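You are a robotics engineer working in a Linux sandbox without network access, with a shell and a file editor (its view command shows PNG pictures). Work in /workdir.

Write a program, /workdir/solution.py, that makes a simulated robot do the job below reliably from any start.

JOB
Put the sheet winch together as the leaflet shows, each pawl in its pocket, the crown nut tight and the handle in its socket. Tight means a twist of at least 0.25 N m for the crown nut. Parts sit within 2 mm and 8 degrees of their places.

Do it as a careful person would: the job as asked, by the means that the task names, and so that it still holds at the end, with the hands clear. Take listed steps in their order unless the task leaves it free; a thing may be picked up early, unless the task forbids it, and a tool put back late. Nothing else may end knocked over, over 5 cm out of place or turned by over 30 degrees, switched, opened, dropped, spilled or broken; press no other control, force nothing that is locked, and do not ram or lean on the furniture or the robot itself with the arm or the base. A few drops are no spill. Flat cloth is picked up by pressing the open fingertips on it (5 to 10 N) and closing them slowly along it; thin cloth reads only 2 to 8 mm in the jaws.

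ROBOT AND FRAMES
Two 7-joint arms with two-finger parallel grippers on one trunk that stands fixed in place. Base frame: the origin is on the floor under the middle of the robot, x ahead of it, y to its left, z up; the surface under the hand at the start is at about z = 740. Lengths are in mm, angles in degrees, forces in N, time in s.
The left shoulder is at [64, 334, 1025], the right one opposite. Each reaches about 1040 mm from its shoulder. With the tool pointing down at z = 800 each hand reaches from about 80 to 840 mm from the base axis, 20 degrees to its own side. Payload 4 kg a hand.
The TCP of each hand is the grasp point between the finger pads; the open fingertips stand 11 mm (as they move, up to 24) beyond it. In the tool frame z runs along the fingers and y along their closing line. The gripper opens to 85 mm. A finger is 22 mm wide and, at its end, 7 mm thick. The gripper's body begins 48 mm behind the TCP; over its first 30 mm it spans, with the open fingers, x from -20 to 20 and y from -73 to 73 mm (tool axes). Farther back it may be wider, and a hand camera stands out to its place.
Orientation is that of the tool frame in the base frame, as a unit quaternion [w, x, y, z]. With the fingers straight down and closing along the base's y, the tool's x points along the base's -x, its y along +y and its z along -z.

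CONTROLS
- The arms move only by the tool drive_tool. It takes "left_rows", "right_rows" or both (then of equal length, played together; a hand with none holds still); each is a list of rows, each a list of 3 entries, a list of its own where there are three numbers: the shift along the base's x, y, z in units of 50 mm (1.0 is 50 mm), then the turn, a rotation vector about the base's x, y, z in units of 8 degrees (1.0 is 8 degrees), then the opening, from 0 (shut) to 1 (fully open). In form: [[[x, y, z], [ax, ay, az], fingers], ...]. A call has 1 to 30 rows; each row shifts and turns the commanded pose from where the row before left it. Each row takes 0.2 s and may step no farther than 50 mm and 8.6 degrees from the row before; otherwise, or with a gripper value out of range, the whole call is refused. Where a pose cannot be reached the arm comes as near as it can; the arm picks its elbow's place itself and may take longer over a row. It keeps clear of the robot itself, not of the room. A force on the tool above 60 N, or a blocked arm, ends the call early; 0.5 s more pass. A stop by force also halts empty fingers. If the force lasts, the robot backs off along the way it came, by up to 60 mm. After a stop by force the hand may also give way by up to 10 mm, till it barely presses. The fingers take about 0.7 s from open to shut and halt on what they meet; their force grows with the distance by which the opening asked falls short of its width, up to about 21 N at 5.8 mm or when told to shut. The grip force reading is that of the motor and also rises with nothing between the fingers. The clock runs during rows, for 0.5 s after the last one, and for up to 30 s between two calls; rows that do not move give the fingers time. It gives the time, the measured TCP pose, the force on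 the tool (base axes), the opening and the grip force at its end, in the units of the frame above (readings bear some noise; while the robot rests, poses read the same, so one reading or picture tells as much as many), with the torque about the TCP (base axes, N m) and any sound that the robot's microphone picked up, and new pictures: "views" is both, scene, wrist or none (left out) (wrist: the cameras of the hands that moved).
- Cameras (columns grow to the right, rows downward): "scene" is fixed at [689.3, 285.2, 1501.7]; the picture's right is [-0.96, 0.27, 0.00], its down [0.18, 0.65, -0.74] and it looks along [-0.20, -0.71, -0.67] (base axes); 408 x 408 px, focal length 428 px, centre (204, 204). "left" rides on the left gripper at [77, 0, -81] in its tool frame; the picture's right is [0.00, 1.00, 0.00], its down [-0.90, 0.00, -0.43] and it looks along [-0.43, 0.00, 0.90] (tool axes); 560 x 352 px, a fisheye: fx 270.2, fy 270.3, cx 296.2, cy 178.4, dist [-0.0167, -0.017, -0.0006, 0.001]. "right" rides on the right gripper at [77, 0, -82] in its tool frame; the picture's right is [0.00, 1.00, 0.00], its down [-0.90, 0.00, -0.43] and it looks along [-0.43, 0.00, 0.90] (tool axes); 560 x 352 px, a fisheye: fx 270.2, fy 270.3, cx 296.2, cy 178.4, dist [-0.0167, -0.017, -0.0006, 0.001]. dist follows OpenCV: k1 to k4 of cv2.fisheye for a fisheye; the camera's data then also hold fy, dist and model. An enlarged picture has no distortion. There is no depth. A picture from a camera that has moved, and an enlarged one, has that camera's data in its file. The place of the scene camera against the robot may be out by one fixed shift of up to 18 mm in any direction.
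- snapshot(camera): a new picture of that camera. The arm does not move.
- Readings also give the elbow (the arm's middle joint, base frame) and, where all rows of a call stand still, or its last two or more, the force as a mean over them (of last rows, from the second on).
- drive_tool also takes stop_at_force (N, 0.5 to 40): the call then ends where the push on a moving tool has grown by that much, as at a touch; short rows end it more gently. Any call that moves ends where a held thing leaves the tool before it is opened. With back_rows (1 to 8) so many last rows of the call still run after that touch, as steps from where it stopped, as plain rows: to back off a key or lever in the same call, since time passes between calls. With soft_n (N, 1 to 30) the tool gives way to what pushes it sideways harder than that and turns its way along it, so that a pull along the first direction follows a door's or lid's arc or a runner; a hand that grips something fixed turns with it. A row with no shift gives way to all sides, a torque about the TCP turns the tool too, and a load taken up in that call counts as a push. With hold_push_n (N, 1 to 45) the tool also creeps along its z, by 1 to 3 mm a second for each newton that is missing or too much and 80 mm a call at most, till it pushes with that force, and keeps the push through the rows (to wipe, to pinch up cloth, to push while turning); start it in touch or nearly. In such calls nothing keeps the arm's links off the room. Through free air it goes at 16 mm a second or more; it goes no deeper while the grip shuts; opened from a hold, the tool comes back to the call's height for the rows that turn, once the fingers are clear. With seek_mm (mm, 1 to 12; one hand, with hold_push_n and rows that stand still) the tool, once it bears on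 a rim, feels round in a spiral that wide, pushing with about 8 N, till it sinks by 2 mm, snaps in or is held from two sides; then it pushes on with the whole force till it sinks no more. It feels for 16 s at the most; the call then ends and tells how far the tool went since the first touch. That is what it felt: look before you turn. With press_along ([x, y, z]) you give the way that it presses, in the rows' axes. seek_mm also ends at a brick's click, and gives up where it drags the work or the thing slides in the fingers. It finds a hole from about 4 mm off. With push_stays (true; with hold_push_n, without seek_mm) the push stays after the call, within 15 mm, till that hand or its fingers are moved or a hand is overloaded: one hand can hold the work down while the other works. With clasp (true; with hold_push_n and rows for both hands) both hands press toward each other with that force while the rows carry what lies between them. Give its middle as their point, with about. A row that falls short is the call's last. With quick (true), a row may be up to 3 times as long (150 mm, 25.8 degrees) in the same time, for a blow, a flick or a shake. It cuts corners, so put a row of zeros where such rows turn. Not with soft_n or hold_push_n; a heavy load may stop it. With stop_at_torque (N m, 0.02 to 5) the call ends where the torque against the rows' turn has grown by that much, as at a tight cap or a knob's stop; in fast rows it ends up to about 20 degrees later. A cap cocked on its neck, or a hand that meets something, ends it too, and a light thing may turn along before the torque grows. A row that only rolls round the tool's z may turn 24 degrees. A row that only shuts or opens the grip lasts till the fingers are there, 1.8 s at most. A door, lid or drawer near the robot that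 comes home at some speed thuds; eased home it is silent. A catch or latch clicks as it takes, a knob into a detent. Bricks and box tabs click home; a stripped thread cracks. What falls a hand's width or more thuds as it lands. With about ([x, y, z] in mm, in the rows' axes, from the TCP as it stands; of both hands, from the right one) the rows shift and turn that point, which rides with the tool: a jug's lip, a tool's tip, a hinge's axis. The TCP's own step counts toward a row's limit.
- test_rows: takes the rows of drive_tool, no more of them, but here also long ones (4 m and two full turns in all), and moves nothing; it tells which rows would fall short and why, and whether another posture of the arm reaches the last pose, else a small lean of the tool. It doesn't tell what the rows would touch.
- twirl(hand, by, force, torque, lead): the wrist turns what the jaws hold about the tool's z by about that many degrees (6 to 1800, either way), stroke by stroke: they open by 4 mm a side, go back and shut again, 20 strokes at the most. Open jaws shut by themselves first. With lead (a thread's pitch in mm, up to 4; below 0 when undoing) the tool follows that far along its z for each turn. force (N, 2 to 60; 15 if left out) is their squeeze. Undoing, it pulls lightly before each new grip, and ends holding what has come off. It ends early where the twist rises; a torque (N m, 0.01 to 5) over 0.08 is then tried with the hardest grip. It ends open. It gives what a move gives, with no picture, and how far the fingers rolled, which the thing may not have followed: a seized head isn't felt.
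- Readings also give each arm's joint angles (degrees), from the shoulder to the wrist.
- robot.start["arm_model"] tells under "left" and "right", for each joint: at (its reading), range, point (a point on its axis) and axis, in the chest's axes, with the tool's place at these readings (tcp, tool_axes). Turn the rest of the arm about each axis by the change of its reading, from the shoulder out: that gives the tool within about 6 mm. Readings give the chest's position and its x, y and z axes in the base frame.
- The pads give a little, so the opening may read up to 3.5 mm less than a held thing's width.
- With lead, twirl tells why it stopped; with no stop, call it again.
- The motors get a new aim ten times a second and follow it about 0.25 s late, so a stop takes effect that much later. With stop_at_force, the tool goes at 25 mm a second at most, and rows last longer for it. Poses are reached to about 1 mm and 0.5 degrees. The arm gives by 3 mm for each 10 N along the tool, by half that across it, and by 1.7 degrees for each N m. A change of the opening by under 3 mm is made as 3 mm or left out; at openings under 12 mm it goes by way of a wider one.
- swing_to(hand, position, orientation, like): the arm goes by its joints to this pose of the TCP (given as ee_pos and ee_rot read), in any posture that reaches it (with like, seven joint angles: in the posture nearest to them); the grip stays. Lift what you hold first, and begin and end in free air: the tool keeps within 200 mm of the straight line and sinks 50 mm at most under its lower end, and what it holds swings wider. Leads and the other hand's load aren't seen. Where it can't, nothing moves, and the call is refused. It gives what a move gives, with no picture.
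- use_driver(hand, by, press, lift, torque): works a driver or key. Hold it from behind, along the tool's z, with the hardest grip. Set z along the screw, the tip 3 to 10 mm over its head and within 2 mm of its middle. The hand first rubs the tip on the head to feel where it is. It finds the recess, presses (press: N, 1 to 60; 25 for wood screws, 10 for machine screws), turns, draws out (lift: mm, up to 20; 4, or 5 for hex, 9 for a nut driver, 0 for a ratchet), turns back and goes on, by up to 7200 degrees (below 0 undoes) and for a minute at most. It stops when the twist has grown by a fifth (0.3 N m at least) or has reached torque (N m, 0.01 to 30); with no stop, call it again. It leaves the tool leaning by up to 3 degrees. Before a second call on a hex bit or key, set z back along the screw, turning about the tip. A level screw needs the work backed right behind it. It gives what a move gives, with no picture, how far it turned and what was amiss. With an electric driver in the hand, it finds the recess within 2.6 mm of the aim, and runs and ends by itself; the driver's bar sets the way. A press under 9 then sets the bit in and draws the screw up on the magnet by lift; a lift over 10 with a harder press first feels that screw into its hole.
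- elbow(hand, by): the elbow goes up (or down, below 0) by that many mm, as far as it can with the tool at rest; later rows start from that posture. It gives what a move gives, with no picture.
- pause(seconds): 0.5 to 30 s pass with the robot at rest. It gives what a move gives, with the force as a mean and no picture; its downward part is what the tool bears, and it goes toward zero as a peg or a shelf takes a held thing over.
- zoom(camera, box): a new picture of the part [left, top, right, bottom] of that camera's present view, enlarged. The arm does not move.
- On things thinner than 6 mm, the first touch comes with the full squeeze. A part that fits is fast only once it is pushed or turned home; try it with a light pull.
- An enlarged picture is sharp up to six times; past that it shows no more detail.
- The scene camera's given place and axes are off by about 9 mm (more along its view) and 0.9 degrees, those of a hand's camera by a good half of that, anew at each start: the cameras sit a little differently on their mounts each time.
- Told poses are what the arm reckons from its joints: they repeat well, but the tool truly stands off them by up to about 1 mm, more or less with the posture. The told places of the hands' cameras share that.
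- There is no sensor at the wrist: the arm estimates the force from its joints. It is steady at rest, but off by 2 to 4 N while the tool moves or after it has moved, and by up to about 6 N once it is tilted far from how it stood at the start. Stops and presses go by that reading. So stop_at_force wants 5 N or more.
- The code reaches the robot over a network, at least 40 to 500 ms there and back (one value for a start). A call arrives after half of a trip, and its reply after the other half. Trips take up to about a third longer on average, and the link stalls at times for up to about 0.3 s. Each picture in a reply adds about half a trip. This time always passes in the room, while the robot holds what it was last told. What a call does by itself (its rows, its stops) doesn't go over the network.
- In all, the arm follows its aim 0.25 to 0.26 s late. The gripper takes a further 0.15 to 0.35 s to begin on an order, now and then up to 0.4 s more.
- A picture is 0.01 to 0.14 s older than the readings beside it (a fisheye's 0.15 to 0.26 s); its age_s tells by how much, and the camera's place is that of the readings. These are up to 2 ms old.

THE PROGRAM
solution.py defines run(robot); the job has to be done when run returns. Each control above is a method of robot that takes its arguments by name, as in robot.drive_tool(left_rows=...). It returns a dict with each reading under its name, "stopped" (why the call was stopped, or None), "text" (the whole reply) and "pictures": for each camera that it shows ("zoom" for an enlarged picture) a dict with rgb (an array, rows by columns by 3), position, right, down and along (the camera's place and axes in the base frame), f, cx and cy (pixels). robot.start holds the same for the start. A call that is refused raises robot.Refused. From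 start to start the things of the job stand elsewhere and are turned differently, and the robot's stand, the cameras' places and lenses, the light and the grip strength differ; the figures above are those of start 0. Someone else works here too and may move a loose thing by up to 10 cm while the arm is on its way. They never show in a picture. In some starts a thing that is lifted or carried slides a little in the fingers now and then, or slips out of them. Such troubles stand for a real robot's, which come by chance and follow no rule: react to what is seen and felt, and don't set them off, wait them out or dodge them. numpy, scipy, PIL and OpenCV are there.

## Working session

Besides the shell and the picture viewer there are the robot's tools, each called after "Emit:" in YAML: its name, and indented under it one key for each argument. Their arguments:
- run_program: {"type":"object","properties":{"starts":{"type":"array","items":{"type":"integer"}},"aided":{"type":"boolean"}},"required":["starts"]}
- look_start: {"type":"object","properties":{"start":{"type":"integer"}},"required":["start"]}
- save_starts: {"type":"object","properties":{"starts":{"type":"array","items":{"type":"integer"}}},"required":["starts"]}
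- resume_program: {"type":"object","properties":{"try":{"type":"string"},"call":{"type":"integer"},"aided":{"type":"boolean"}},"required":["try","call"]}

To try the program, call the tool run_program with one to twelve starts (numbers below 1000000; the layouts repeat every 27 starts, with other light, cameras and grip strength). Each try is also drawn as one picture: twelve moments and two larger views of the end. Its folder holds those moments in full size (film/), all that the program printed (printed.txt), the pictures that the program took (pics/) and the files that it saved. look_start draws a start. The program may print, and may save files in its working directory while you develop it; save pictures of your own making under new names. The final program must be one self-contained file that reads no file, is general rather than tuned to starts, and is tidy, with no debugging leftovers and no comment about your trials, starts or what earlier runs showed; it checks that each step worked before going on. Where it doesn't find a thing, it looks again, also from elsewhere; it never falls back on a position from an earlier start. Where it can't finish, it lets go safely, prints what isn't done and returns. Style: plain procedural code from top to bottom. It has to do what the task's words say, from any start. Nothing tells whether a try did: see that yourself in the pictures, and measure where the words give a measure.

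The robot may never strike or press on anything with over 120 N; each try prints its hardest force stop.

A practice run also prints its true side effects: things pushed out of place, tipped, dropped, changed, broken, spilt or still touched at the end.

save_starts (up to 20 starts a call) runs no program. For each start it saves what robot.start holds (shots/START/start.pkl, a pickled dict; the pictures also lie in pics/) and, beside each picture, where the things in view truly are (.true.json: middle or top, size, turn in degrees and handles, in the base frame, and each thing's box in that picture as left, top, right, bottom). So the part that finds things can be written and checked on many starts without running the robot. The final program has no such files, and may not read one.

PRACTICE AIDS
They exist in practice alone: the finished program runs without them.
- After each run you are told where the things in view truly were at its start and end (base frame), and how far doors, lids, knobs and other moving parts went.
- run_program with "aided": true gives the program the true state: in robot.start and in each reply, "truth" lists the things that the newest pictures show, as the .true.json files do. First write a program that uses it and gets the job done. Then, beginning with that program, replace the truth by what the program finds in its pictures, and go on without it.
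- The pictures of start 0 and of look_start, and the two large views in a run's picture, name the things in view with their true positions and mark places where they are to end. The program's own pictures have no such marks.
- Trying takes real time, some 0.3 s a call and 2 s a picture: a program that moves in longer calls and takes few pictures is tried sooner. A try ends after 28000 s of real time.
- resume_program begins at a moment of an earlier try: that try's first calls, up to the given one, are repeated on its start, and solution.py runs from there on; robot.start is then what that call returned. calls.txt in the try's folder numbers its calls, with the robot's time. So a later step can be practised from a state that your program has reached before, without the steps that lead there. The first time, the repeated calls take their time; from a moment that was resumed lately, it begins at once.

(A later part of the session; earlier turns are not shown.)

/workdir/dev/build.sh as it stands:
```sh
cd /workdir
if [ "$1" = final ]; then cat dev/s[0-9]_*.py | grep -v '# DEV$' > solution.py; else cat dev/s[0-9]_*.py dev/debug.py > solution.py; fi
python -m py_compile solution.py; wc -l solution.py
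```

View /workdir/runs/036_start187/film.png

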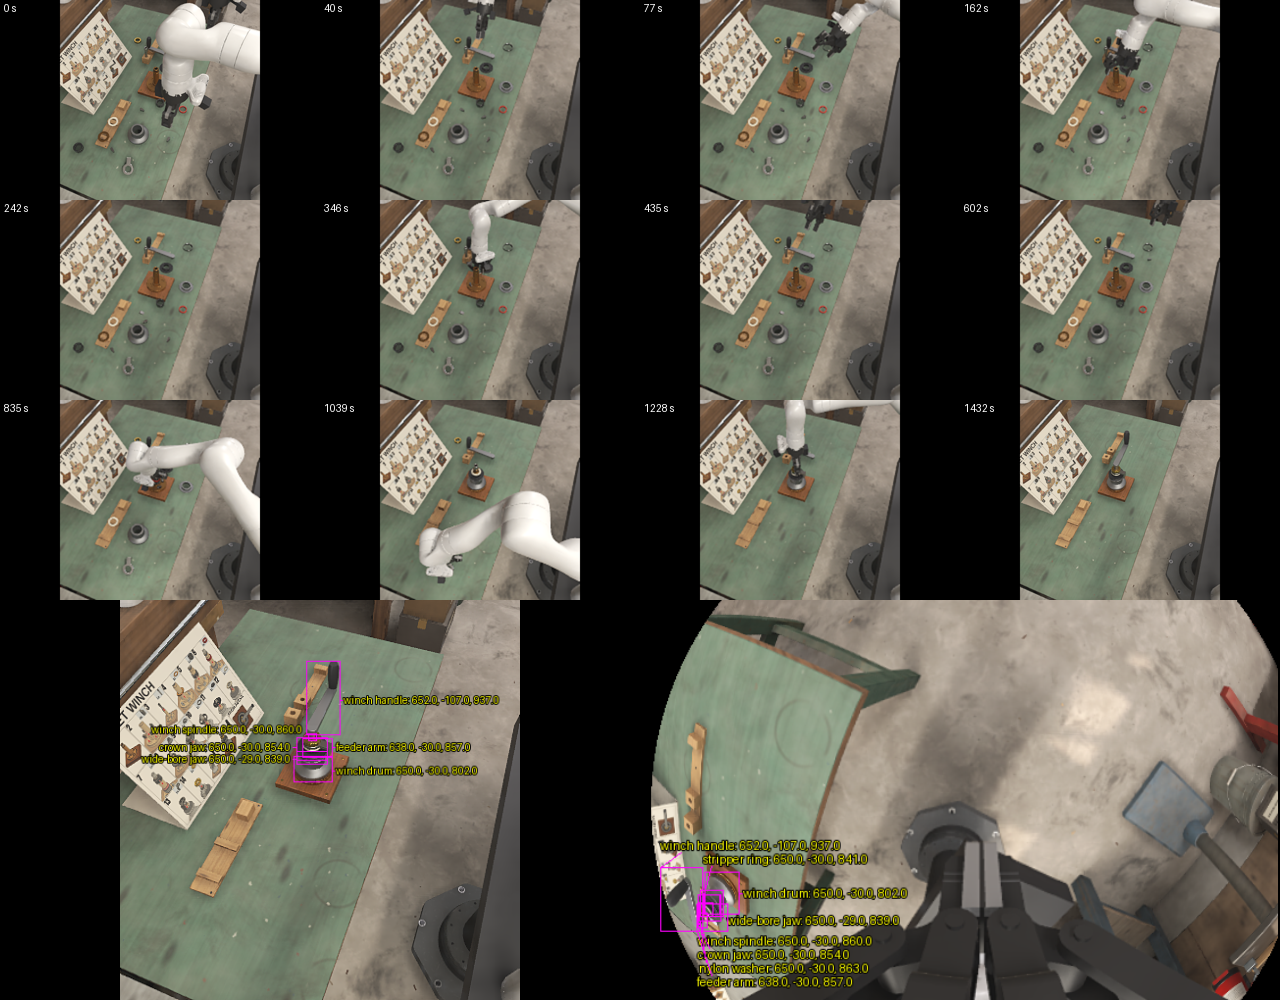

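```bash
cd /workdir && grep -n "twirl" solution.py; n=$(grep -n "robot.twirl\|\.twirl(" solution.py | head -1 | cut -d: -f1); sed -n "$((n-45)),$((n+40))p" solution.py
```

```text
1817:        reply = note(job, job.robot.twirl(hand=hand.name, by=720, force=20, torque=torque, lead=PITCH))


def fit_part(job, name):
    """Bring a part to the seat. If none can go there as it lies, make that possible first."""
    for _ in range(5):
        things = sorted(find_parts(job, name), key=lambda thing: size(middle_of(thing) - job.seat[:3, 3]))
        if not things:
            return
        for thing in things:
            places = seat_places(job, thing, job.seat)
            plan = None if on_top_of(job, thing) else plan_carry(job, thing, places)
            if plan:
                break
        if plan:
            pick_up(job, thing, plan)
            if places.final[insert(job, plan.hand, places, plan.place)]:
                if check_seat(job, press_handle(job) if name == "handle" else plan.hand, thing, job.seat):
                    return
                raise Trouble("the %s is not in its seat" % name)
        else:
            tree = cKDTree(cloud(things[:1])[:-1])
            near = [other for other in loose(job, *things) if tree.query(cloud([other]))[0].min() < 50]
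            if not any(move_aside(job, on_top_of(job, thing) or thing) for thing in things + near):
                break
    raise Trouble("there is no way to take hold of the %s" % name)


def clear_base(job):
    """Take away whatever lies on the base, where it would be in the way."""
    for thing in sorted(loose(job), key=lambda thing: -middle_of(thing)[2]):
        if thing.pose is not None and size(cloud([thing])[:, :2] - job.base.pose[:2, 3]).min() < 70:
            move_aside(job, on_top_of(job, thing) or thing)


def tighten_nut(job):
    """Run the nut down its thread until the twist rises, and see that it is down. The pads may slip round it short of
    the highest twist, so the later tries ask for less, though still for more than is needed."""
    nut, seat = next(thing for thing in job.things if thing.kind.name == "crown nut"), job.seat @ frame(-THREAD * Z)
    if nut.pose is None or size((nut.pose - seat)[:2, 3]) > 3:
        fit_part(job, "crown nut")
    hand, tool = go_over_post(job, middle_of(nut)[2] - 2.5 + finger_reach(44), opening_for(44))
    if creep(job, hand, [tool]) > 3:
        back_off(job, hand, hand.opening)
        raise Trouble("the fingers do not get round the crown nut")
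    for torque in NUT_TORQUES:
        reply = note(job, job.robot.twirl(hand=hand.name, by=720, force=20, torque=torque, lead=PITCH))
        if reply["stopped"]:
            break
    back_off(job, hand, max(hand.width, hand.opening))
    if not check_seat(job, hand, nut, seat) or "rose to the torque" not in str(reply["stopped"]):
        raise Trouble("the crown nut is not tight")


def persist(job, step, *arguments):
    """Try a step until it has worked. Tells whether it has."""
    for attempt in range(10):
        try:
            if attempt % 3 == 2 and job.surveys:
                survey(job)
            step(job, *arguments)
            return True
        except (Trouble, job.robot.Refused) as trouble:
            print("Trying again:", trouble)
            let_go(job)
    return False


def park_hands(job):
    for hand in sorted(job.hands, key=lambda hand: -abs(hand.tool[1, 3])):
        park(job, hand)


NUT_TORQUES, PITCH, THREAD = (0.45, 0.45, 0.45, 0.38, 0.32, 0.32), 1.5, 6

# The leaflet's steps: each part with its seat in the frame of the winch's base.
SEATS = [*[("pawl", spun(angle * Z) @ frame([33.5, 0, 28])) for angle in (45, -45, 135, -135)],
         *[(name, frame(height * Z)) for name, height in (
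             ("spindle", 71), ("thrust washer", 41), ("roller bearing", 45), ("bearing spacer", 67),
             ("roller bearing", 77), ("drum", 34), ("wide-bore jaw", 91), ("stripper ring", 96), ("crown jaw", 107),
             ("nylon washer", 121), ("feeder arm", 125.5), ("crown nut", 134.5 + THREAD))],
         ("handle", frame(168 * Z, turn(-90 * Z)))]


def assemble(job):
    """Go through the leaflet's steps. Tells what is not done."""
    if not (persist(job, park_hands) and persist(job, find_base) and persist(job, survey)):
```

```bash
cd /workdir && sed -n '1740,1882p' solution.py
```

```text
        below = above[0]
        pile.append(below)


def find_parts(job, name):
    """The loose parts of a kind, or none if a lost one turns out to be in the seat. Where things were lost or disturbed
    it looks again, then all over the bench and on the post, and at last under the things that could hide one."""
    def found():
        return [thing for thing in loose(job) if thing.kind.name == name]

    def lost():
        return [thing for thing in job.things if thing.pose is None and thing.kind.name == name]

    for thing in lost():
        if thing.last is not None and size(thing.last[:2] - job.seat[:2, 3]) < thing.kind.shape.radius:
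            if check_seat(job, None, thing, job.seat):
                return []
    for thing in job.things:
        if thing.pose is None and thing.last is not None:
            spot, thing.last = thing.last, None
            search_round(job, spot)
    if not found():
        lost()[0].kind.leeway = min(lost()[0].kind.leeway + 0.05, 0.1)
        survey(job)
    if not found() and check_seat(job, None, lost()[0], job.seat):
        return []
    for thing in sorted(loose(job), key=lambda thing: -thing.kind.shape.radius)[:4]:
        if not found() and thing.pose is not None:
            move_aside(job, on_top_of(job, thing) or thing)
    if not found():
        raise Trouble("no %s was found" % name)
    return found()


def fit_part(job, name):
    """Bring a part to the seat. If none can go there as it lies, make that possible first."""
    for _ in range(5):
        things = sorted(find_parts(job, name), key=lambda thing: size(middle_of(thing) - job.seat[:3, 3]))
        if not things:
            return
        for thing in things:
            places = seat_places(job, thing, job.seat)
            plan = None if on_top_of(job, thing) else plan_carry(job, thing, places)
            if plan:
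                break
        if plan:
            pick_up(job, thing, plan)
            if places.final[insert(job, plan.hand, places, plan.place)]:
                if check_seat(job, press_handle(job) if name == "handle" else plan.hand, thing, job.seat):
                    return
                raise Trouble("the %s is not in its seat" % name)
        else:
            tree = cKDTree(cloud(things[:1])[:-1])
            near = [other for other in loose(job, *things) if tree.query(cloud([other]))[0].min() < 50]
            if not any(move_aside(job, on_top_of(job, thing) or thing) for thing in things + near):
                break
    raise Trouble("there is no way to take hold of the %s" % name)


def clear_base(job):
    """Take away whatever lies on the base, where it would be in the way."""
    for thing in sorted(loose(job), key=lambda thing: -middle_of(thing)[2]):
        if thing.pose is not None and size(cloud([thing])[:, :2] - job.base.pose[:2, 3]).min() < 70:
            move_aside(job, on_top_of(job, thing) or thing)


def tighten_nut(job):
    """Run the nut down its thread until the twist rises, and see that it is down. The pads may slip round it short of
    the highest twist, so the later tries ask for less, though still for more than is needed."""
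    nut, seat = next(thing for thing in job.things if thing.kind.name == "crown nut"), job.seat @ frame(-THREAD * Z)
    if nut.pose is None or size((nut.pose - seat)[:2, 3]) > 3:
        fit_part(job, "crown nut")
    hand, tool = go_over_post(job, middle_of(nut)[2] - 2.5 + finger_reach(44), opening_for(44))
    if creep(job, hand, [tool]) > 3:
        back_off(job, hand, hand.opening)
        raise Trouble("the fingers do not get round the crown nut")
    for torque in NUT_TORQUES:
        reply = note(job, job.robot.twirl(hand=hand.name, by=720, force=20, torque=torque, lead=PITCH))
        if reply["stopped"]:
            break
    back_off(job, hand, max(hand.width, hand.opening))
    if not check_seat(job, hand, nut, seat) or "rose to the torque" not in str(reply["stopped"]):
        raise Trouble("the crown nut is not tight")


def persist(job, step, *arguments):
    """Try a step until it has worked. Tells whether it has."""
    for attempt in range(10):
        try:
            if attempt % 3 == 2 and job.surveys:
                survey(job)
            step(job, *arguments)
            return True
        except (Trouble, job.robot.Refused) as trouble:
            print("Trying again:", trouble)
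            let_go(job)
    return False


def park_hands(job):
    for hand in sorted(job.hands, key=lambda hand: -abs(hand.tool[1, 3])):
        park(job, hand)


NUT_TORQUES, PITCH, THREAD = (0.45, 0.45, 0.45, 0.38, 0.32, 0.32), 1.5, 6

# The leaflet's steps: each part with its seat in the frame of the winch's base.
SEATS = [*[("pawl", spun(angle * Z) @ frame([33.5, 0, 28])) for angle in (45, -45, 135, -135)],
         *[(name, frame(height * Z)) for name, height in (
             ("spindle", 71), ("thrust washer", 41), ("roller bearing", 45), ("bearing spacer", 67),
             ("roller bearing", 77), ("drum", 34), ("wide-bore jaw", 91), ("stripper ring", 96), ("crown jaw", 107),
             ("nylon washer", 121), ("feeder arm", 125.5), ("crown nut", 134.5 + THREAD))],
         ("handle", frame(168 * Z, turn(-90 * Z)))]


def assemble(job):
    """Go through the leaflet's steps. Tells what is not done."""
    if not (persist(job, park_hands) and persist(job, find_base) and persist(job, survey)):
        return ["fit the " + name for name, _ in SEATS]
    for number, (name, seat) in enumerate(SEATS):
        later = ["fit the " + name for name, _ in SEATS[number + 1:]]
        job.seat = job.base.pose @ seat
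        persist(job, clear_base)
        if not persist(job, fit_part, name):
            return ["fit the " + name] + later
        if name == "crown nut" and not persist(job, tighten_nut):
            return ["tighten the crown nut"] + later
        for hand in job.hands:
            hand.shunned.clear()
    return []


def run(robot):
    kinds, fixtures = make_kinds(), ["base", "racks", "leaflet"]
    things = [SimpleNamespace(kind=kinds[name], pose=None, last=None, fixed=name in fixtures)
              for name in fixtures + [name for name, _ in SEATS]]
    hands = [make_hand(robot.start, name) for name in ("left", "right")]
    job = SimpleNamespace(robot=robot, hands=hands, things=things, base=things[0], racks=things[1], table=740.0,
                          heading=0.0, surveys=0, seat=None, chance=np.random.default_rng(0))
    note(job, robot.start)
    undone = assemble(job)
    persist(job, park_hands)
    print("Not done: " + ", ".join(undone) if undone else "The winch is together.")
```

Emit:
run_program:
  starts: [199,204,209,211,230,240]

```text
start 199: the program ran to its end; ended at 1321 s after 591 calls; force stops 0; side effects: none; picture: runs/037_start199/film.png
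truly, at the start (base frame, mm): pawl middle [513.0, 1.0, 747.0], turned 39.0 degrees; pawl middle [638.0, 172.0, 747.0], turned 79.0 degrees; pawl middle [813.0, 44.0, 747.0], turned 129.0 degrees; pawl middle [657.0, 118.0, 747.0], turned 139.0 degrees; winch spindle middle [770.0, -180.0, 796.0], turned -90.0 degrees; thrust washer middle [760.0, 330.0, 759.0], turned -90.0 degrees; roller bearing middle [517.0, -105.0, 751.0], turned 174.0 degrees; bearing spacer middle [571.0, 194.0, 745.0], turned -60.0 degrees; roller bearing middle [575.0, 118.0, 751.0], turned -65.0 degrees; winch drum middle [615.0, 295.0, 768.0], turned -102.0 degrees; wide-bore jaw middle [563.0, -215.0, 748.0], turned 149.0 degrees; stripper ring middle [677.0, -348.0, 745.0], turned -25.0 degrees; crown jaw middle [692.0, -175.0, 747.0], turned 150.0 degrees; nylon washer middle [755.0, 253.0, 759.0], turned -88.0 degrees; feeder arm middle [747.0, 18.0, 759.0], turned 57.0 degrees; winch handle middle [771.0, -307.0, 762.0], turned -155.0 degrees
truly, at the end (base frame, mm): pawl middle [674.0, -54.0, 776.0], turned -46.0 degrees; pawl middle [626.0, -7.0, 776.0], turned 135.0 degrees; pawl middle [627.0, -54.0, 776.0], turned -135.0 degrees; pawl middle [673.0, -7.0, 776.0], turned 45.0 degrees; winch spindle middle [650.0, -30.0, 860.0], turned -49.0 degrees; thrust washer middle [650.0, -30.0, 783.0], turned -136.0 degrees; roller bearing middle [650.0, -30.0, 796.0], turned 41.0 degrees; bearing spacer middle [650.0, -30.0, 812.0], turned 30.0 degrees; roller bearing middle [650.0, -30.0, 828.0], turned 134.0 degrees; winch drum middle [650.0, -29.0, 802.0], turned -80.0 degrees; wide-bore jaw middle [650.0, -30.0, 839.0], turned 162.0 degrees; stripper ring middle [650.0,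 -30.0, 841.0], turned -51.0 degrees; crown jaw middle [650.0, -30.0, 854.0], turned -119.0 degrees; nylon washer middle [650.0, -30.0, 863.0], turned -157.0 degrees; feeder arm middle [638.0, -30.0, 857.0], turned -91.0 degrees; winch handle middle [651.0, -107.0, 937.0], turned -89.0 degrees
Trying again: the right hand cannot get there
Trying again: the stripper ring was not gripped
The winch is together.

start 204: the program ran to its end; ended at 1353 s after 610 calls; force stops 0; side effects: none; picture: runs/037_start204/film.png
truly, at the start (base frame, mm): pawl middle [491.0, -150.0, 747.0], turned -178.0 degrees; pawl middle [477.0, 43.0, 747.0], turned -150.0 degrees; pawl middle [512.0, 161.0, 747.0], turned 17.0 degrees; pawl middle [547.0, 3.0, 747.0], turned 175.0 degrees; winch spindle middle [770.0, -280.0, 796.0], turned -90.0 degrees; thrust washer middle [760.0, 230.0, 759.0], turned -90.0 degrees; roller bearing middle [490.0, -40.0, 751.0], turned 63.0 degrees; bearing spacer middle [655.0, 322.0, 745.0], turned 162.0 degrees; roller bearing middle [746.0, -37.0, 751.0], turned -137.0 degrees; winch drum middle [536.0, 269.0, 768.0], turned -34.0 degrees; wide-bore jaw middle [613.0, -449.0, 748.0], turned -15.0 degrees; stripper ring middle [491.0, -440.0, 745.0], turned -25.0 degrees; crown jaw middle [611.0, -279.0, 747.0], turned -110.0 degrees; nylon washer middle [760.0, 140.0, 759.0], turned -92.0 degrees; feeder arm middle [624.0, 37.0, 745.0], turned 92.0 degrees; winch handle middle [830.0, -592.0, 754.0], turned 62.0 degrees
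truly, at the end (base frame, mm): pawl middle [674.0, -153.0, 776.0], turned -45.0 degrees; pawl middle [626.0, -107.0, 776.0], turned 135.0 degrees; pawl middle [627.0, -154.0, 776.0], turned -136.0 degrees; pawl middle [674.0, -106.0, 776.0], turned 46.0 degrees; winch spindle middle [650.0, -130.0, 860.0], turned -66.0 degrees; thrust washer middle [650.0, -130.0, 783.0], turned 137.0 degrees; roller bearing middle [650.0, -130.0, 828.0], turned -99.0 degrees; bearing spacer middle [650.0, -130.0, 812.0], turned 43.0 degrees; roller bearing middle [650.0, -130.0, 796.0], turned -40.0 degrees; winch drum middle [650.0, -130.0, 802.0], turned 67.0 degrees; wide-bore jaw middle [650.0, -130.0, 839.0], turned 10.0 degrees; stripper ring middle [650.0, -130.0, 841.0], turned 40.0 degrees; crown jaw middle [650.0, -130.0, 854.0], turned -102.0 degrees; nylon washer middle [649.0, -131.0, 863.0], turned -150.0 degrees; feeder arm middle [638.0, -130.0, 857.0], turned -90.0 degrees; winch handle middle [651.0, -208.0, 937.0], turned -89.0 degrees
Trying again: the thrust washer was not gripped
Trying again: the drum is not where it was
Trying again: the feeder arm slipped out of the fingers
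The winch is together.

start 209: the program ran to its end; ended at 1202 s after 510 calls; force stops 0; side effects: none; picture: runs/037_start209/film.png
truly, at the start (base frame, mm): pawl middle [561.0, 62.0, 747.0], turned 57.0 degrees; pawl middle [480.0, -187.0, 747.0], turned -125.0 degrees; pawl middle [576.0, 127.0, 747.0], turned -154.0 degrees; pawl middle [728.0, 59.0, 747.0], turned 100.0 degrees; winch spindle middle [770.0, -180.0, 796.0], turned -90.0 degrees; thrust washer middle [760.0, 330.0, 759.0], turned -90.0 degrees; roller bearing middle [805.0, 31.0, 751.0], turned 20.0 degrees; bearing spacer middle [614.0, 186.0, 745.0], turned 87.0 degrees; roller bearing middle [499.0, 27.0, 751.0], turned 39.0 degrees; winch drum middle [556.0, 313.0, 768.0], turned -34.0 degrees; wide-bore jaw middle [667.0, -367.0, 748.0], turned 130.0 degrees; stripper ring middle [548.0, -258.0, 745.0], turned 42.0 degrees; crown jaw middle [535.0, -73.0, 747.0], turned 91.0 degrees; nylon washer middle [760.0, 245.0, 759.0], turned -90.0 degrees; feeder arm middle [809.0, 143.0, 745.0], turned -4.0 degrees; winch handle middle [601.0, -181.0, 781.0], turned -46.0 degrees
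truly, at the end (base frame, mm): pawl middle [626.0, -54.0, 776.0], turned -134.0 degrees; pawl middle [625.0, -7.0, 776.0], turned 135.0 degrees; pawl middle [674.0, -54.0, 776.0], turned -45.0 degrees; pawl middle [673.0, -6.0, 776.0], turned 45.0 degrees; winch spindle middle [650.0, -30.0, 860.0], turned -42.0 degrees; thrust washer middle [650.0, -30.0, 783.0], turned 135.0 degrees; roller bearing middle [650.0, -30.0, 828.0], turned -5.0 degrees; bearing spacer middle [649.0, -30.0, 812.0], turned -27.0 degrees; roller bearing middle [650.0, -30.0, 796.0], turned -130.0 degrees; winch drum middle [650.0, -29.0, 802.0], turned 5.0 degrees; wide-bore jaw middle [650.0, -30.0, 839.0], turned 161.0 degrees; stripper ring middle [650.0, -30.0, 841.0], turned 115.0 degrees; crown jaw middle [650.0, -30.0, 854.0], turned 39.0 degrees; nylon washer middle [650.0, -30.0, 863.0], turned -127.0 degrees; feeder arm middle [638.0, -30.0, 857.0], turned -91.0 degrees; winch handle middle [650.0, -108.0, 937.0], turned -90.0 degrees
The winch is together.

start 211: the program ran to its end; ended at 1338 s after 530 calls; force stops 0; side effects: none; picture: runs/037_start211/film.png
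truly, at the start (base frame, mm): pawl middle [512.0, 130.0, 747.0], turned 115.0 degrees; pawl middle [497.0, 277.0, 747.0], turned -9.0 degrees; pawl middle [649.0, 108.0, 747.0], turned -114.0 degrees; pawl middle [724.0, 390.0, 747.0], turned 93.0 degrees; winch spindle middle [770.0, -180.0, 796.0], turned -90.0 degrees; thrust washer middle [760.0, 330.0, 759.0], turned -90.0 degrees; roller bearing middle [588.0, -170.0, 751.0], turned 107.0 degrees; bearing spacer middle [972.0, 184.0, 745.0], turned -165.0 degrees; roller bearing middle [775.0, 29.0, 751.0], turned -2.0 degrees; winch drum middle [610.0, 251.0, 768.0], turned 170.0 degrees; wide-bore jaw middle [767.0, -63.0, 748.0], turned 9.0 degrees; stripper ring middle [563.0, -374.0, 745.0], turned 4.0 degrees; crown jaw middle [694.0, -177.0, 747.0], turned 1.0 degrees; nylon washer middle [760.0, 245.0, 759.0], turned -90.0 degrees; feeder arm middle [688.0, 127.0, 757.0], turned -163.0 degrees; winch handle middle [768.0, -274.0, 758.0], turned -133.0 degrees
truly, at the end (base frame, mm): pawl middle [674.0, -53.0, 776.0], turned -45.0 degrees; pawl middle [626.0, -7.0, 776.0], turned 135.0 degrees; pawl middle [673.0, -6.0, 776.0], turned 45.0 degrees; pawl middle [627.0, -54.0, 776.0], turned -135.0 degrees; winch spindle middle [650.0, -30.0, 860.0], turned -60.0 degrees; thrust washer middle [650.0, -30.0, 783.0], turned -135.0 degrees; roller bearing middle [650.0, -30.0, 828.0], turned 127.0 degrees; bearing spacer middle [651.0, -30.0, 812.0], turned 120.0 degrees; winch drum middle [651.0, -30.0, 802.0], turned -162.0 degrees; wide-bore jaw middle [651.0, -30.0, 839.0], turned -15.0 degrees; stripper ring middle [650.0, -30.0, 841.0], turned 18.0 degrees; crown jaw middle [650.0, -30.0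, 854.0], turned 99.0 degrees; nylon washer middle [650.0, -30.0, 863.0], turned -121.0 degrees; feeder arm middle [638.0, -30.0, 857.0], turned -90.0 degrees; winch handle middle [651.0, -108.0, 936.0], turned -89.0 degrees; crown nut middle [650.0, -30.0, 880.0], turned 4.0 degrees
The winch is together.

start 230: the program ran to its end; ended at 1312 s after 539 calls; force stops 0; side effects: none; picture: runs/037_start230/film.png
truly, at the start (base frame, mm): pawl middle [557.0, 205.0, 747.0], turned -136.0 degrees; pawl middle [450.0, 557.0, 747.0], turned -157.0 degrees; pawl middle [481.0, 382.0, 747.0], turned -73.0 degrees; winch spindle middle [742.0, 417.0, 796.0], turned -45.0 degrees; thrust washer middle [374.0, 771.0, 759.0], turned -45.0 degrees; roller bearing middle [275.0, 749.0, 751.0], turned 86.0 degrees; bearing spacer middle [409.0, 343.0, 745.0], turned 32.0 degrees; roller bearing middle [421.0, 443.0, 751.0], turned -146.0 degrees; winch drum middle [243.0, 578.0, 768.0], turned -101.0 degrees; wide-bore jaw middle [514.0, 291.0, 748.0], turned 16.0 degrees; stripper ring middle [642.0, 326.0, 745.0], turned -2.0 degrees; crown jaw middle [792.0, 88.0, 747.0], turned 142.0 degrees; nylon washer middle [427.0, 711.0, 759.0], turned -46.0 degrees; feeder arm middle [535.0, 694.0, 749.0], turned 124.0 degrees; winch handle middle [632.0, 516.0, 790.0], turned -92.0 degrees; crown nut middle [871.0, 207.0, 745.0], turned 162.0 degrees
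truly, at the end (base frame, mm): pawl middle [585.0, 439.0, 776.0], turned 0.0 degrees; pawl middle [551.0, 472.0, 776.0], turned 90.0 degrees; pawl middle [552.0, 406.0, 776.0], turned -90.0 degrees; winch spindle middle [551.0, 439.0, 860.0], turned -135.0 degrees; thrust washer middle [551.0, 438.0, 783.0], turned -100.0 degrees; roller bearing middle [551.0, 438.0, 828.0], turned -4.0 degrees; bearing spacer middle [551.0, 439.0, 812.0], turned 40.0 degrees; roller bearing middle [552.0, 438.0, 796.0], turned -90.0 degrees; winch drum middle [551.0, 439.0, 802.0], turned 166.0 degrees; wide-bore jaw middle [551.0, 439.0, 839.0], turned 30.0 degrees; stripper ring middle [552.0, 439.0, 841.0], turned 74.0 degrees; crown jaw middle [552.0, 439.0, 854.0], turned 74.0 degrees; nylon washer middle [552.0, 439.0, 863.0], turned -75.0 degrees; feeder arm middle [543.0, 430.0, 857.0], turned -45.0 degrees; winch handle middle [606.0, 384.0, 936.0], turned -45.0 degrees; crown nut middle [551.0, 439.0, 880.0], turned 70.0 degrees
Trying again: the roller bearing does not go in
The winch is together.

start 240: the program ran to its end; ended at 1799 s after 893 calls; force stops 0; side effects: none; picture: runs/037_start240/film.png
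truly, at the start (base frame, mm): pawl middle [462.0, -236.0, 747.0], turned -140.0 degrees; pawl middle [625.0, -22.0, 747.0], turned -7.0 degrees; pawl middle [869.0, 72.0, 747.0], turned -39.0 degrees; pawl middle [634.0, 49.0, 747.0], turned -40.0 degrees; winch spindle middle [770.0, -280.0, 796.0], turned -90.0 degrees; thrust washer middle [758.0, 230.0, 759.0], turned -88.0 degrees; roller bearing middle [519.0, 106.0, 751.0], turned 81.0 degrees; bearing spacer middle [837.0, 170.0, 745.0], turned 86.0 degrees; roller bearing middle [767.0, -177.0, 751.0], turned 31.0 degrees; winch drum middle [572.0, 304.0, 768.0], turned -92.0 degrees; wide-bore jaw middle [520.0, -152.0, 748.0], turned -53.0 degrees; stripper ring middle [703.0, -465.0, 745.0], turned -110.0 degrees; crown jaw middle [676.0, -242.0, 747.0], turned 105.0 degrees; nylon washer middle [760.0, 145.0, 759.0], turned -90.0 degrees; feeder arm middle [730.0, 76.0, 760.0], turned -109.0 degrees; winch handle middle [633.0, -395.0, 781.0], turned 2.0 degrees
truly, at the end (base frame, mm): 
Trying again: the thrust washer slipped out of the fingers
Trying again: the roller bearing slipped out of the fingers
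Trying again: the nylon washer slipped out of the fingers
Trying again: the nylon washer was not gripped
Trying again: the nylon washer slipped out of the fingers
Trying again: the nylon washer was not gripped
Trying again: the nylon washer was not gripped
Trying again: the nylon washer was not gripped
Trying again: the nylon washer was not gripped
Trying again: the nylon washer was not gripped
Trying again: the nylon washer was not gripped
Trying again: the nylon washer was not gripped
Not done: fit the nylon washer, fit the feeder arm, fit the crown nut, fit the handle
```

View /workdir/runs/037_start240/film.png

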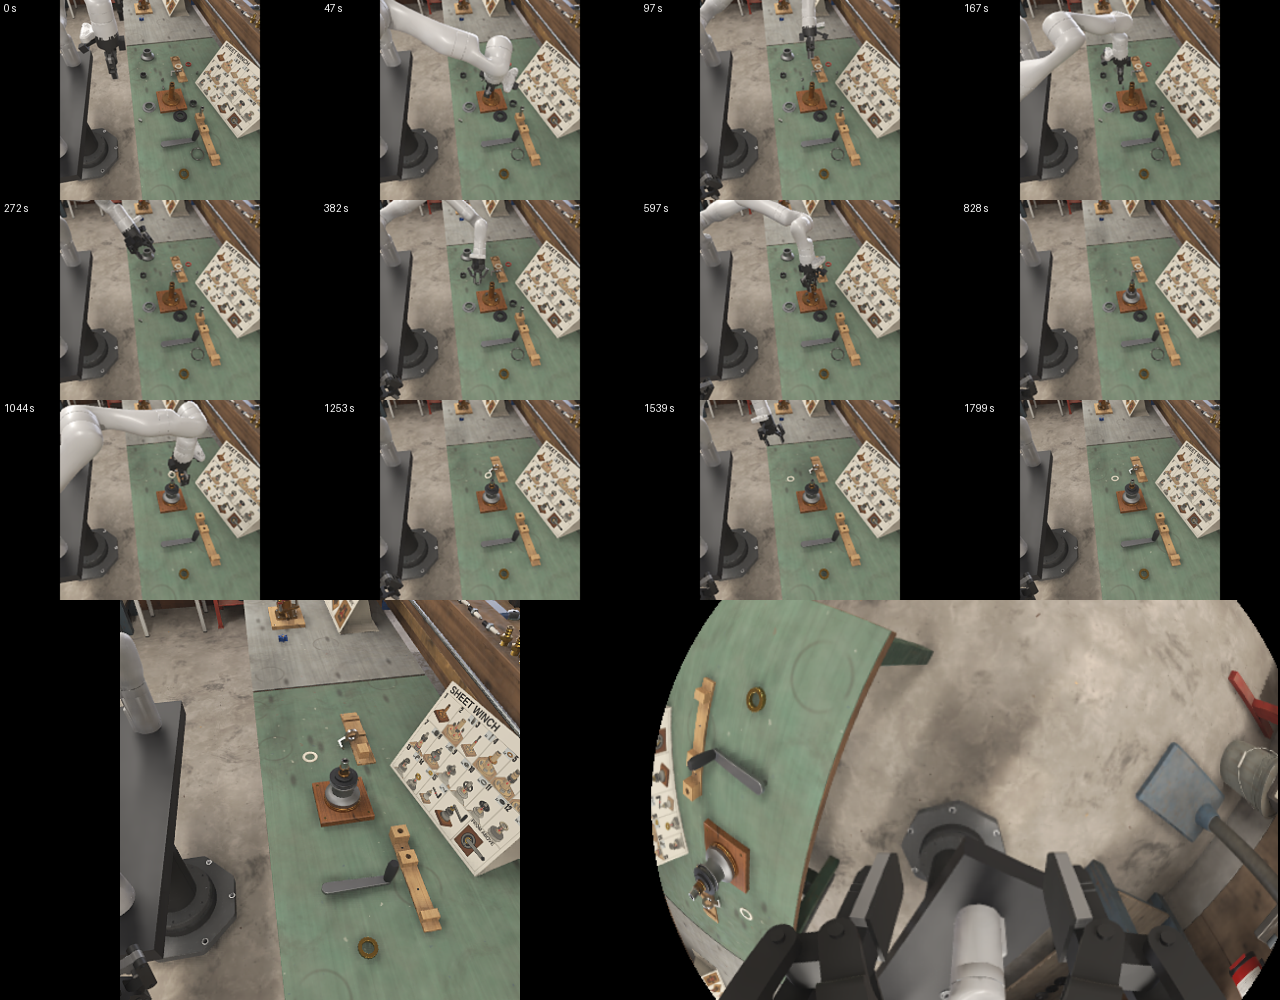

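```bash
cd /workdir && cat tmp/r7.py && cat dev/resume.py && sed -n '560,893p' runs/037_start240/calls.txt | awk '{printf "%s:%s:%s ", $1,$2,$4} END {print ""}' | cut -c1-7000
```

```text
exec(open('/workdir/tmp/rp.py').read())
run=ARGS[0]; a,b=int(ARGS[1]),int(ARGS[2]); S=int(ARGS[3]) if len(ARGS)>3 else 400
L=[l.split() for l in open(f'/workdir/runs/{run}/calls.txt') if l[0].isdigit()]; ims=[]
for c in [int(l[0]) for l in L if l[3]=='zoom' and a<=int(l[0])<=b]:
    d=pic(run,c); im=cv2.resize((255*(d['rgb'][...,::-1]/255)**.7).astype(np.uint8),(S,S),interpolation=cv2.INTER_AREA); cv2.putText(im,str(c),(5,20),0,.6,(0,0,255),2); ims.append(im); print(c,np.array(d['position']),(camera_pose(d)@inverse(CAMERA))[:3,3])
tile(ims,min(len(ims),1280//S))
"python dev/resume.py RUN_start STEP : builds a solution.py that goes on from that step; prints the call number"
import sys,glob,base64,os,pickle,numpy as np
d=sorted(glob.glob('/workdir/runs/'+sys.argv[1]+'*'))[-1]; n=int(sys.argv[2]); os.system('sh /workdir/dev/build.sh')
c=int([l for l in open(d+'/log.txt') if ' STEP %d '%n in l][0].split()[1][1:])
s=pickle.load(open(d+'/job%02d.pkl'%n,'rb'))
for h in s['hands']: h.lens=dict(h.lens,rgb=np.zeros(h.lens['rgb'].shape[:2]+(0,)))
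open('/workdir/solution.py','a').write('RESUME = (%d, %r, %d)\n'%(n,base64.b64encode(pickle.dumps(s)),c)); print(os.path.basename(d),'call',c)
560:1182.0:zoom 561:1182.5:zoom 562:1183.0:zoom 563:1183.5:zoom 564:1184.2:test_rows 565:1187.0:drive_tool 566:1187.3:zoom 567:1187.8:zoom 568:1188.2:zoom 569:1188.7:zoom 570:1189.2:zoom 571:1189.7:zoom 572:1190.4:test_rows 573:1193.2:drive_tool 574:1193.5:zoom 575:1194.0:zoom 576:1194.4:zoom 577:1194.9:zoom 578:1195.3:zoom 579:1195.8:zoom 580:1196.7:test_rows 581:1201.7:drive_tool 582:1202.3:test_rows 583:1206.5:drive_tool 584:1206.8:zoom 585:1207.3:zoom 586:1207.8:zoom 587:1208.2:zoom 588:1208.7:zoom 589:1209.2:zoom 590:1210.2:test_rows 591:1212.8:drive_tool 592:1213.1:zoom 593:1213.6:zoom 594:1214.0:zoom 595:1214.5:zoom 596:1215.0:zoom 597:1215.4:zoom 598:1247.4:elbow 599:1248.0:test_rows 600:1252.6:drive_tool 601:1253.3:test_rows 602:1259.5:drive_tool 603:1259.8:zoom 604:1264.7:drive_tool 605:1266.9:drive_tool 606:1269.8:drive_tool 607:1270.6:test_rows 608:1273.6:drive_tool 609:1274.2:test_rows 610:1277.2:drive_tool 611:1277.5:zoom 612:1278.3:test_rows 613:1280.6:drive_tool 614:1280.9:zoom 615:1281.8:test_rows 616:1285.4:drive_tool 617:1285.7:zoom 618:1291.1:test_rows 619:1296.0:drive_tool 620:1296.5:test_rows 621:1302.3:drive_tool 622:1302.7:zoom 623:1307.5:drive_tool 624:1309.2:drive_tool 625:1311.8:drive_tool 626:1314.2:drive_tool 627:1314.8:test_rows 628:1318.6:drive_tool 629:1318.9:zoom 630:1319.7:test_rows 631:1322.5:drive_tool 632:1322.8:zoom 633:1323.6:test_rows 634:1325.8:drive_tool 635:1326.1:zoom 636:1330.9:test_rows 637:1334.1:drive_tool 638:1334.4:zoom 639:1339.3:drive_tool 640:1341.7:drive_tool 641:1344.2:drive_tool 642:1345.0:test_rows 643:1349.5:drive_tool 644:1349.7:zoom 645:1353.9:drive_tool 646:1356.1:drive_tool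 647:1358.5:drive_tool 648:1359.1:test_rows 649:1362.6:drive_tool 650:1362.9:zoom 651:1363.7:test_rows 652:1366.9:drive_tool 653:1367.2:zoom 654:1368.2:test_rows 655:1373.0:drive_tool 656:1373.3:zoom 657:1374.7:test_rows 658:1378.5:drive_tool 659:1378.8:zoom 660:1379.5:test_rows 661:1382.8:drive_tool 662:1383.1:zoom 663:1383.9:test_rows 664:1388.3:drive_tool 665:1388.6:zoom 666:1390.2:test_rows 667:1395.4:drive_tool 668:1398.9:swing_to 669:1399.5:test_rows 670:1405.5:drive_tool 671:1405.8:zoom 672:1410.7:drive_tool 673:1413.5:drive_tool 674:1416.6:drive_tool 675:1419.0:drive_tool 676:1419.6:test_rows 677:1423.8:drive_tool 678:1424.1:zoom 679:1424.6:zoom 680:1425.0:zoom 681:1425.5:zoom 682:1426.0:zoom 683:1426.5:zoom 684:1427.4:test_rows 685:1430.2:drive_tool 686:1430.6:zoom 687:1431.1:zoom 688:1431.5:zoom 689:1432.1:zoom 690:1432.6:zoom 691:1433.0:zoom 692:1433.9:test_rows 693:1436.5:drive_tool 694:1436.8:zoom 695:1437.2:zoom 696:1437.7:zoom 697:1438.2:zoom 698:1438.7:zoom 699:1439.2:zoom 700:1440.0:test_rows 701:1442.8:drive_tool 702:1443.1:zoom 703:1443.5:zoom 704:1444.0:zoom 705:1444.5:zoom 706:1444.9:zoom 707:1445.4:zoom 708:1446.2:test_rows 709:1451.0:drive_tool 710:1451.6:test_rows 711:1455.5:drive_tool 712:1455.8:zoom 713:1456.3:zoom 714:1456.8:zoom 715:1457.2:zoom 716:1457.7:zoom 717:1458.2:zoom 718:1459.2:test_rows 719:1462.0:drive_tool 720:1462.3:zoom 721:1462.9:zoom 722:1463.3:zoom 723:1463.8:zoom 724:1464.3:zoom 725:1464.8:zoom 726:1465.6:test_rows 727:1468.2:drive_tool 728:1468.5:zoom 729:1469.0:zoom 730:1469.4:zoom 731:1469.9:zoom 732:1470.3:zoom 733:1470.8:zoom 734:1471.6:test_rows 735:1474.2:drive_tool 736:1474.5:zoom 737:1475.0:zoom 738:1475.5:zoom 739:1476.0:zoom 740:1476.4:zoom 741:1476.9:zoom 742:1494.4:test_rows 743:1499.0:drive_tool 744:1499.6:test_rows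 745:1505.6:drive_tool 746:1505.9:zoom 747:1510.8:drive_tool 748:1513.7:drive_tool 749:1516.9:drive_tool 750:1519.3:drive_tool 751:1521.2:elbow 752:1521.8:test_rows 753:1527.8:drive_tool 754:1528.4:test_rows 755:1532.8:drive_tool 756:1533.2:zoom 757:1534.1:test_rows 758:1538.9:drive_tool 759:1539.2:zoom 760:1541.5:elbow 761:1542.2:test_rows 762:1545.5:drive_tool 763:1545.8:zoom 764:1550.2:test_rows 765:1555.2:drive_tool 766:1559.2:swing_to 767:1559.8:test_rows 768:1566.6:drive_tool 769:1568.6:drive_tool 770:1568.9:zoom 771:1574.0:drive_tool 772:1576.1:drive_tool 773:1578.6:drive_tool 774:1581.0:drive_tool 775:1581.5:test_rows 776:1588.4:drive_tool 777:1590.4:drive_tool 778:1591.0:test_rows 779:1595.6:drive_tool 780:1595.9:zoom 781:1596.8:test_rows 782:1599.2:drive_tool 783:1599.5:zoom 784:1600.4:test_rows 785:1604.7:drive_tool 786:1605.0:zoom 787:1609.8:test_rows 788:1614.8:drive_tool 789:1615.4:test_rows 790:1621.4:drive_tool 791:1621.7:zoom 792:1626.8:drive_tool 793:1629.4:drive_tool 794:1632.2:drive_tool 795:1634.6:drive_tool 796:1635.2:test_rows 797:1640.6:drive_tool 798:1640.9:zoom 799:1641.4:zoom 800:1641.9:zoom 801:1642.3:zoom 802:1642.8:zoom 803:1643.2:zoom 804:1644.2:test_rows 805:1647.0:drive_tool 806:1647.3:zoom 807:1647.8:zoom 808:1648.2:zoom 809:1648.7:zoom 810:1649.1:zoom 811:1649.6:zoom 812:1650.6:test_rows 813:1653.4:drive_tool 814:1653.7:zoom 815:1654.2:zoom 816:1654.7:zoom 817:1655.1:zoom 818:1655.6:zoom 819:1656.1:zoom 820:1656.9:test_rows 821:1659.7:drive_tool 822:1660.0:zoom 823:1660.5:zoom 824:1660.9:zoom 825:1661.4:zoom 826:1661.9:zoom 827:1662.3:zoom 828:1663.0:test_rows 829:1665.9:drive_tool 830:1666.2:zoom 831:1666.6:zoom 832:1667.1:zoom 833:1667.6:zoom 834:1668.0:zoom 835:1668.5:zoom 836:1669.2:test_rows 837:1672.0:drive_tool 838:1672.3:zoom 839:1672.8:zoom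 840:1673.3:zoom 841:1673.8:zoom 842:1674.2:zoom 843:1674.7:zoom 844:1675.4:test_rows 845:1680.6:drive_tool 846:1681.3:test_rows 847:1685.1:drive_tool 848:1685.4:zoom 849:1685.9:zoom 850:1686.3:zoom 851:1686.8:zoom 852:1687.3:zoom 853:1687.7:zoom 854:1688.6:test_rows 855:1691.4:drive_tool 856:1691.7:zoom 857:1692.2:zoom 858:1692.7:zoom 859:1693.1:zoom 860:1693.6:zoom 861:1694.0:zoom 862:1713.1:test_rows 863:1717.5:drive_tool 864:1718.0:test_rows 865:1724.3:drive_tool 866:1724.6:zoom 867:1729.7:drive_tool 868:1732.3:drive_tool 869:1735.5:drive_tool 870:1737.9:drive_tool 871:1738.5:test_rows 872:1744.9:drive_tool 873:1745.5:test_rows 874:1749.9:drive_tool 875:1750.3:zoom 876:1751.2:test_rows 877:1755.2:drive_tool 878:1755.5:zoom 879:1756.2:test_rows 880:1759.0:drive_tool 881:1759.3:zoom 882:1763.5:test_rows 883:1768.7:drive_tool 884:1772.2:swing_to 885:1772.8:test_rows 886:1778.8:drive_tool 887:1779.1:zoom 888:1784.0:drive_tool 889:1787.0:drive_tool 890:1790.0:drive_tool 891:1792.4:drive_tool 892:1793.0:test_rows 893:1799.0:drive_tool 
```

```bash
cd /workdir && cmp solution.py tmp/final_v3.py && echo same; grep -n "^def " dev/s6*.py dev/s7*.py dev/s8*.py | cut -c1-120; ls dev; cat dev/build.sh; grep -n "washer" dev/s*.py
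```

```text
same
dev/s6_find.py:5:def grid_of(xs, ys):
dev/s6_find.py:9:def nearest_hand(job, point):
dev/s6_find.py:13:def base_in(job, view, area, yaws, cell):
dev/s6_find.py:22:def outlooks(job):
dev/s6_find.py:35:def find_base(job):
dev/s6_find.py:51:def solve_mount(shape, views, fits):
dev/s6_find.py:67:def calibrate(job, hand):
dev/s6_find.py:93:def review(job, views):
dev/s6_find.py:107:def survey(job):
dev/s6_find.py:124:def views_round(job, target, radius, slope):
dev/s6_find.py:134:def search_round(job, spot):
dev/s7_plan.py:8:def drawn_back(tools, distance):
dev/s7_plan.py:12:def opening_for(width):
dev/s7_plan.py:16:def grasps(kind, grip):
dev/s7_plan.py:39:def rise_to_clear(job, thing, pose):
dev/s7_plan.py:47:def crowding(room):
dev/s7_plan.py:51:def stop_options(job, hand, width, holds, back, poses, extras, rises):
dev/s7_plan.py:68:def cheapest(costs, ends, points, bound):
dev/s7_plan.py:93:def plan_carry(job, thing, places):
dev/s7_plan.py:115:def plan_put(job, hand, places, favourite):
dev/s7_plan.py:124:def plan_push(job, thing):
dev/s7_plan.py:150:def plan_lift_out(job, thing):
dev/s7_plan.py:163:def seat_places(job, thing, seat):
dev/s7_plan.py:177:def free_places(job, thing):
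dev/s8_work.py:8:def around(thing, pose, margin):
dev/s8_work.py:12:def back_off(job, hand, opening):
dev/s8_work.py:17:def missed(hand, thing, tool):
dev/s8_work.py:24:def grip_and_lift(job, hand, thing, tool, width):
dev/s8_work.py:43:def pick_up(job, thing, plan):
dev/s8_work.py:59:def align(job, view, covers, point):
dev/s8_work.py:71:def true_up(job, hand, covers):
dev/s8_work.py:78:def slid_poses(hand, view):
dev/s8_work.py:94:def slack_in_grip(hand, pose):
dev/s8_work.py:101:def measure_hold(job, hand, widely=True):
dev/s8_work.py:124:def load_shows(job, hand, tool):
dev/s8_work.py:129:def hold_over(job, hand, places, place):
dev/s8_work.py:154:def release(job, hand):
dev/s8_work.py:164:def put_down(job, hand, places, place):
dev/s8_work.py:171:def let_go(job):
dev/s8_work.py:187:def lift_out(job, thing, plan):
dev/s8_work.py:197:def push(job, thing, plan):
dev/s8_work.py:210:def move_aside(job, thing):
dev/s8_work.py:227:def lies_at(kind, pose, place, slack):
dev/s8_work.py:234:def insert(job, hand, places, place):
dev/s8_work.py:258:def go_over_post(job, height, opening):
dev/s8_work.py:270:def press_handle(job):
dev/s8_work.py:280:def seat_score(job, thing, seat, views):
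dev/s8_work.py:288:def fit_on_post(job, kind, seat, views):
dev/s8_work.py:305:def check_seat(job, hand, thing, seat):
dev/s8_work.py:331:def on_top_of(job, thing):
dev/s8_work.py:344:def find_parts(job, name):
dev/s8_work.py:374:def fit_part(job, name):
dev/s8_work.py:399:def clear_base(job):
dev/s8_work.py:406:def tighten_nut(job):
dev/s8_work.py:426:def persist(job, step, *arguments):
dev/s8_work.py:440:def park_hands(job):
dev/s8_work.py:456:def assemble(job):
dev/s8_work.py:474:def run(robot):
build.sh
c1.py
calib0.py
debug.py
e1.py
e2.py
e3.py
e4.py
e5.py
e6.py
e7.py
e8.py
e9.py
fitbase.py
fitparts.py
meas.py
resume.py
s1_shapes.py
s2_kinds.py
s3_edges.py
s4_search.py
s5_motion.py
s6_find.py
s7_plan.py
s8_work.py
xlib.py
cd /workdir
if [ "$1" = final ]; then cat dev/s[0-9]_*.py | grep -v '# DEV$' > solution.py; else cat dev/s[0-9]_*.py dev/debug.py > solution.py; fi
python -m py_compile solution.py; wc -l solution.py
dev/s2_kinds.py:82:             plain_ring("thrust washer", ring(15.35, 25.5, 4), lift=17),
dev/s2_kinds.py:89:             plain_ring("nylon washer", ring(15.35, 24, 3.8), lift=17),
dev/s4_search.py:203:    groups = {"leaflet": "leaflet", "thrust washer": "washers", "nylon washer": "washers", "pawl": "pawls"}
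dev/s4_search.py:204:    for group, effort in (("leaflet", 0), ("others", 0), ("washers", 0), ("others", 1), ("others", 2), ("washers", 1),
dev/s4_search.py:205:                          ("washers", 2), *[("pawls", effort) for effort in range(most_effort + 1)]):
dev/s8_work.py:307:    not, see whether it is elsewhere on the post. The nylon washer has to show clearly: it is like the hub below it."""
dev/s8_work.py:308:    kind, clear = thing.kind, FOUND + 0.25 * (thing.kind.name == "nylon washer")
dev/s8_work.py:450:             ("spindle", 71), ("thrust washer", 41), ("roller bearing", 45), ("bearing spacer", 67),
dev/s8_work.py:452:             ("nylon washer", 121), ("feeder arm", 125.5), ("crown nut", 134.5 + THREAD))],
```

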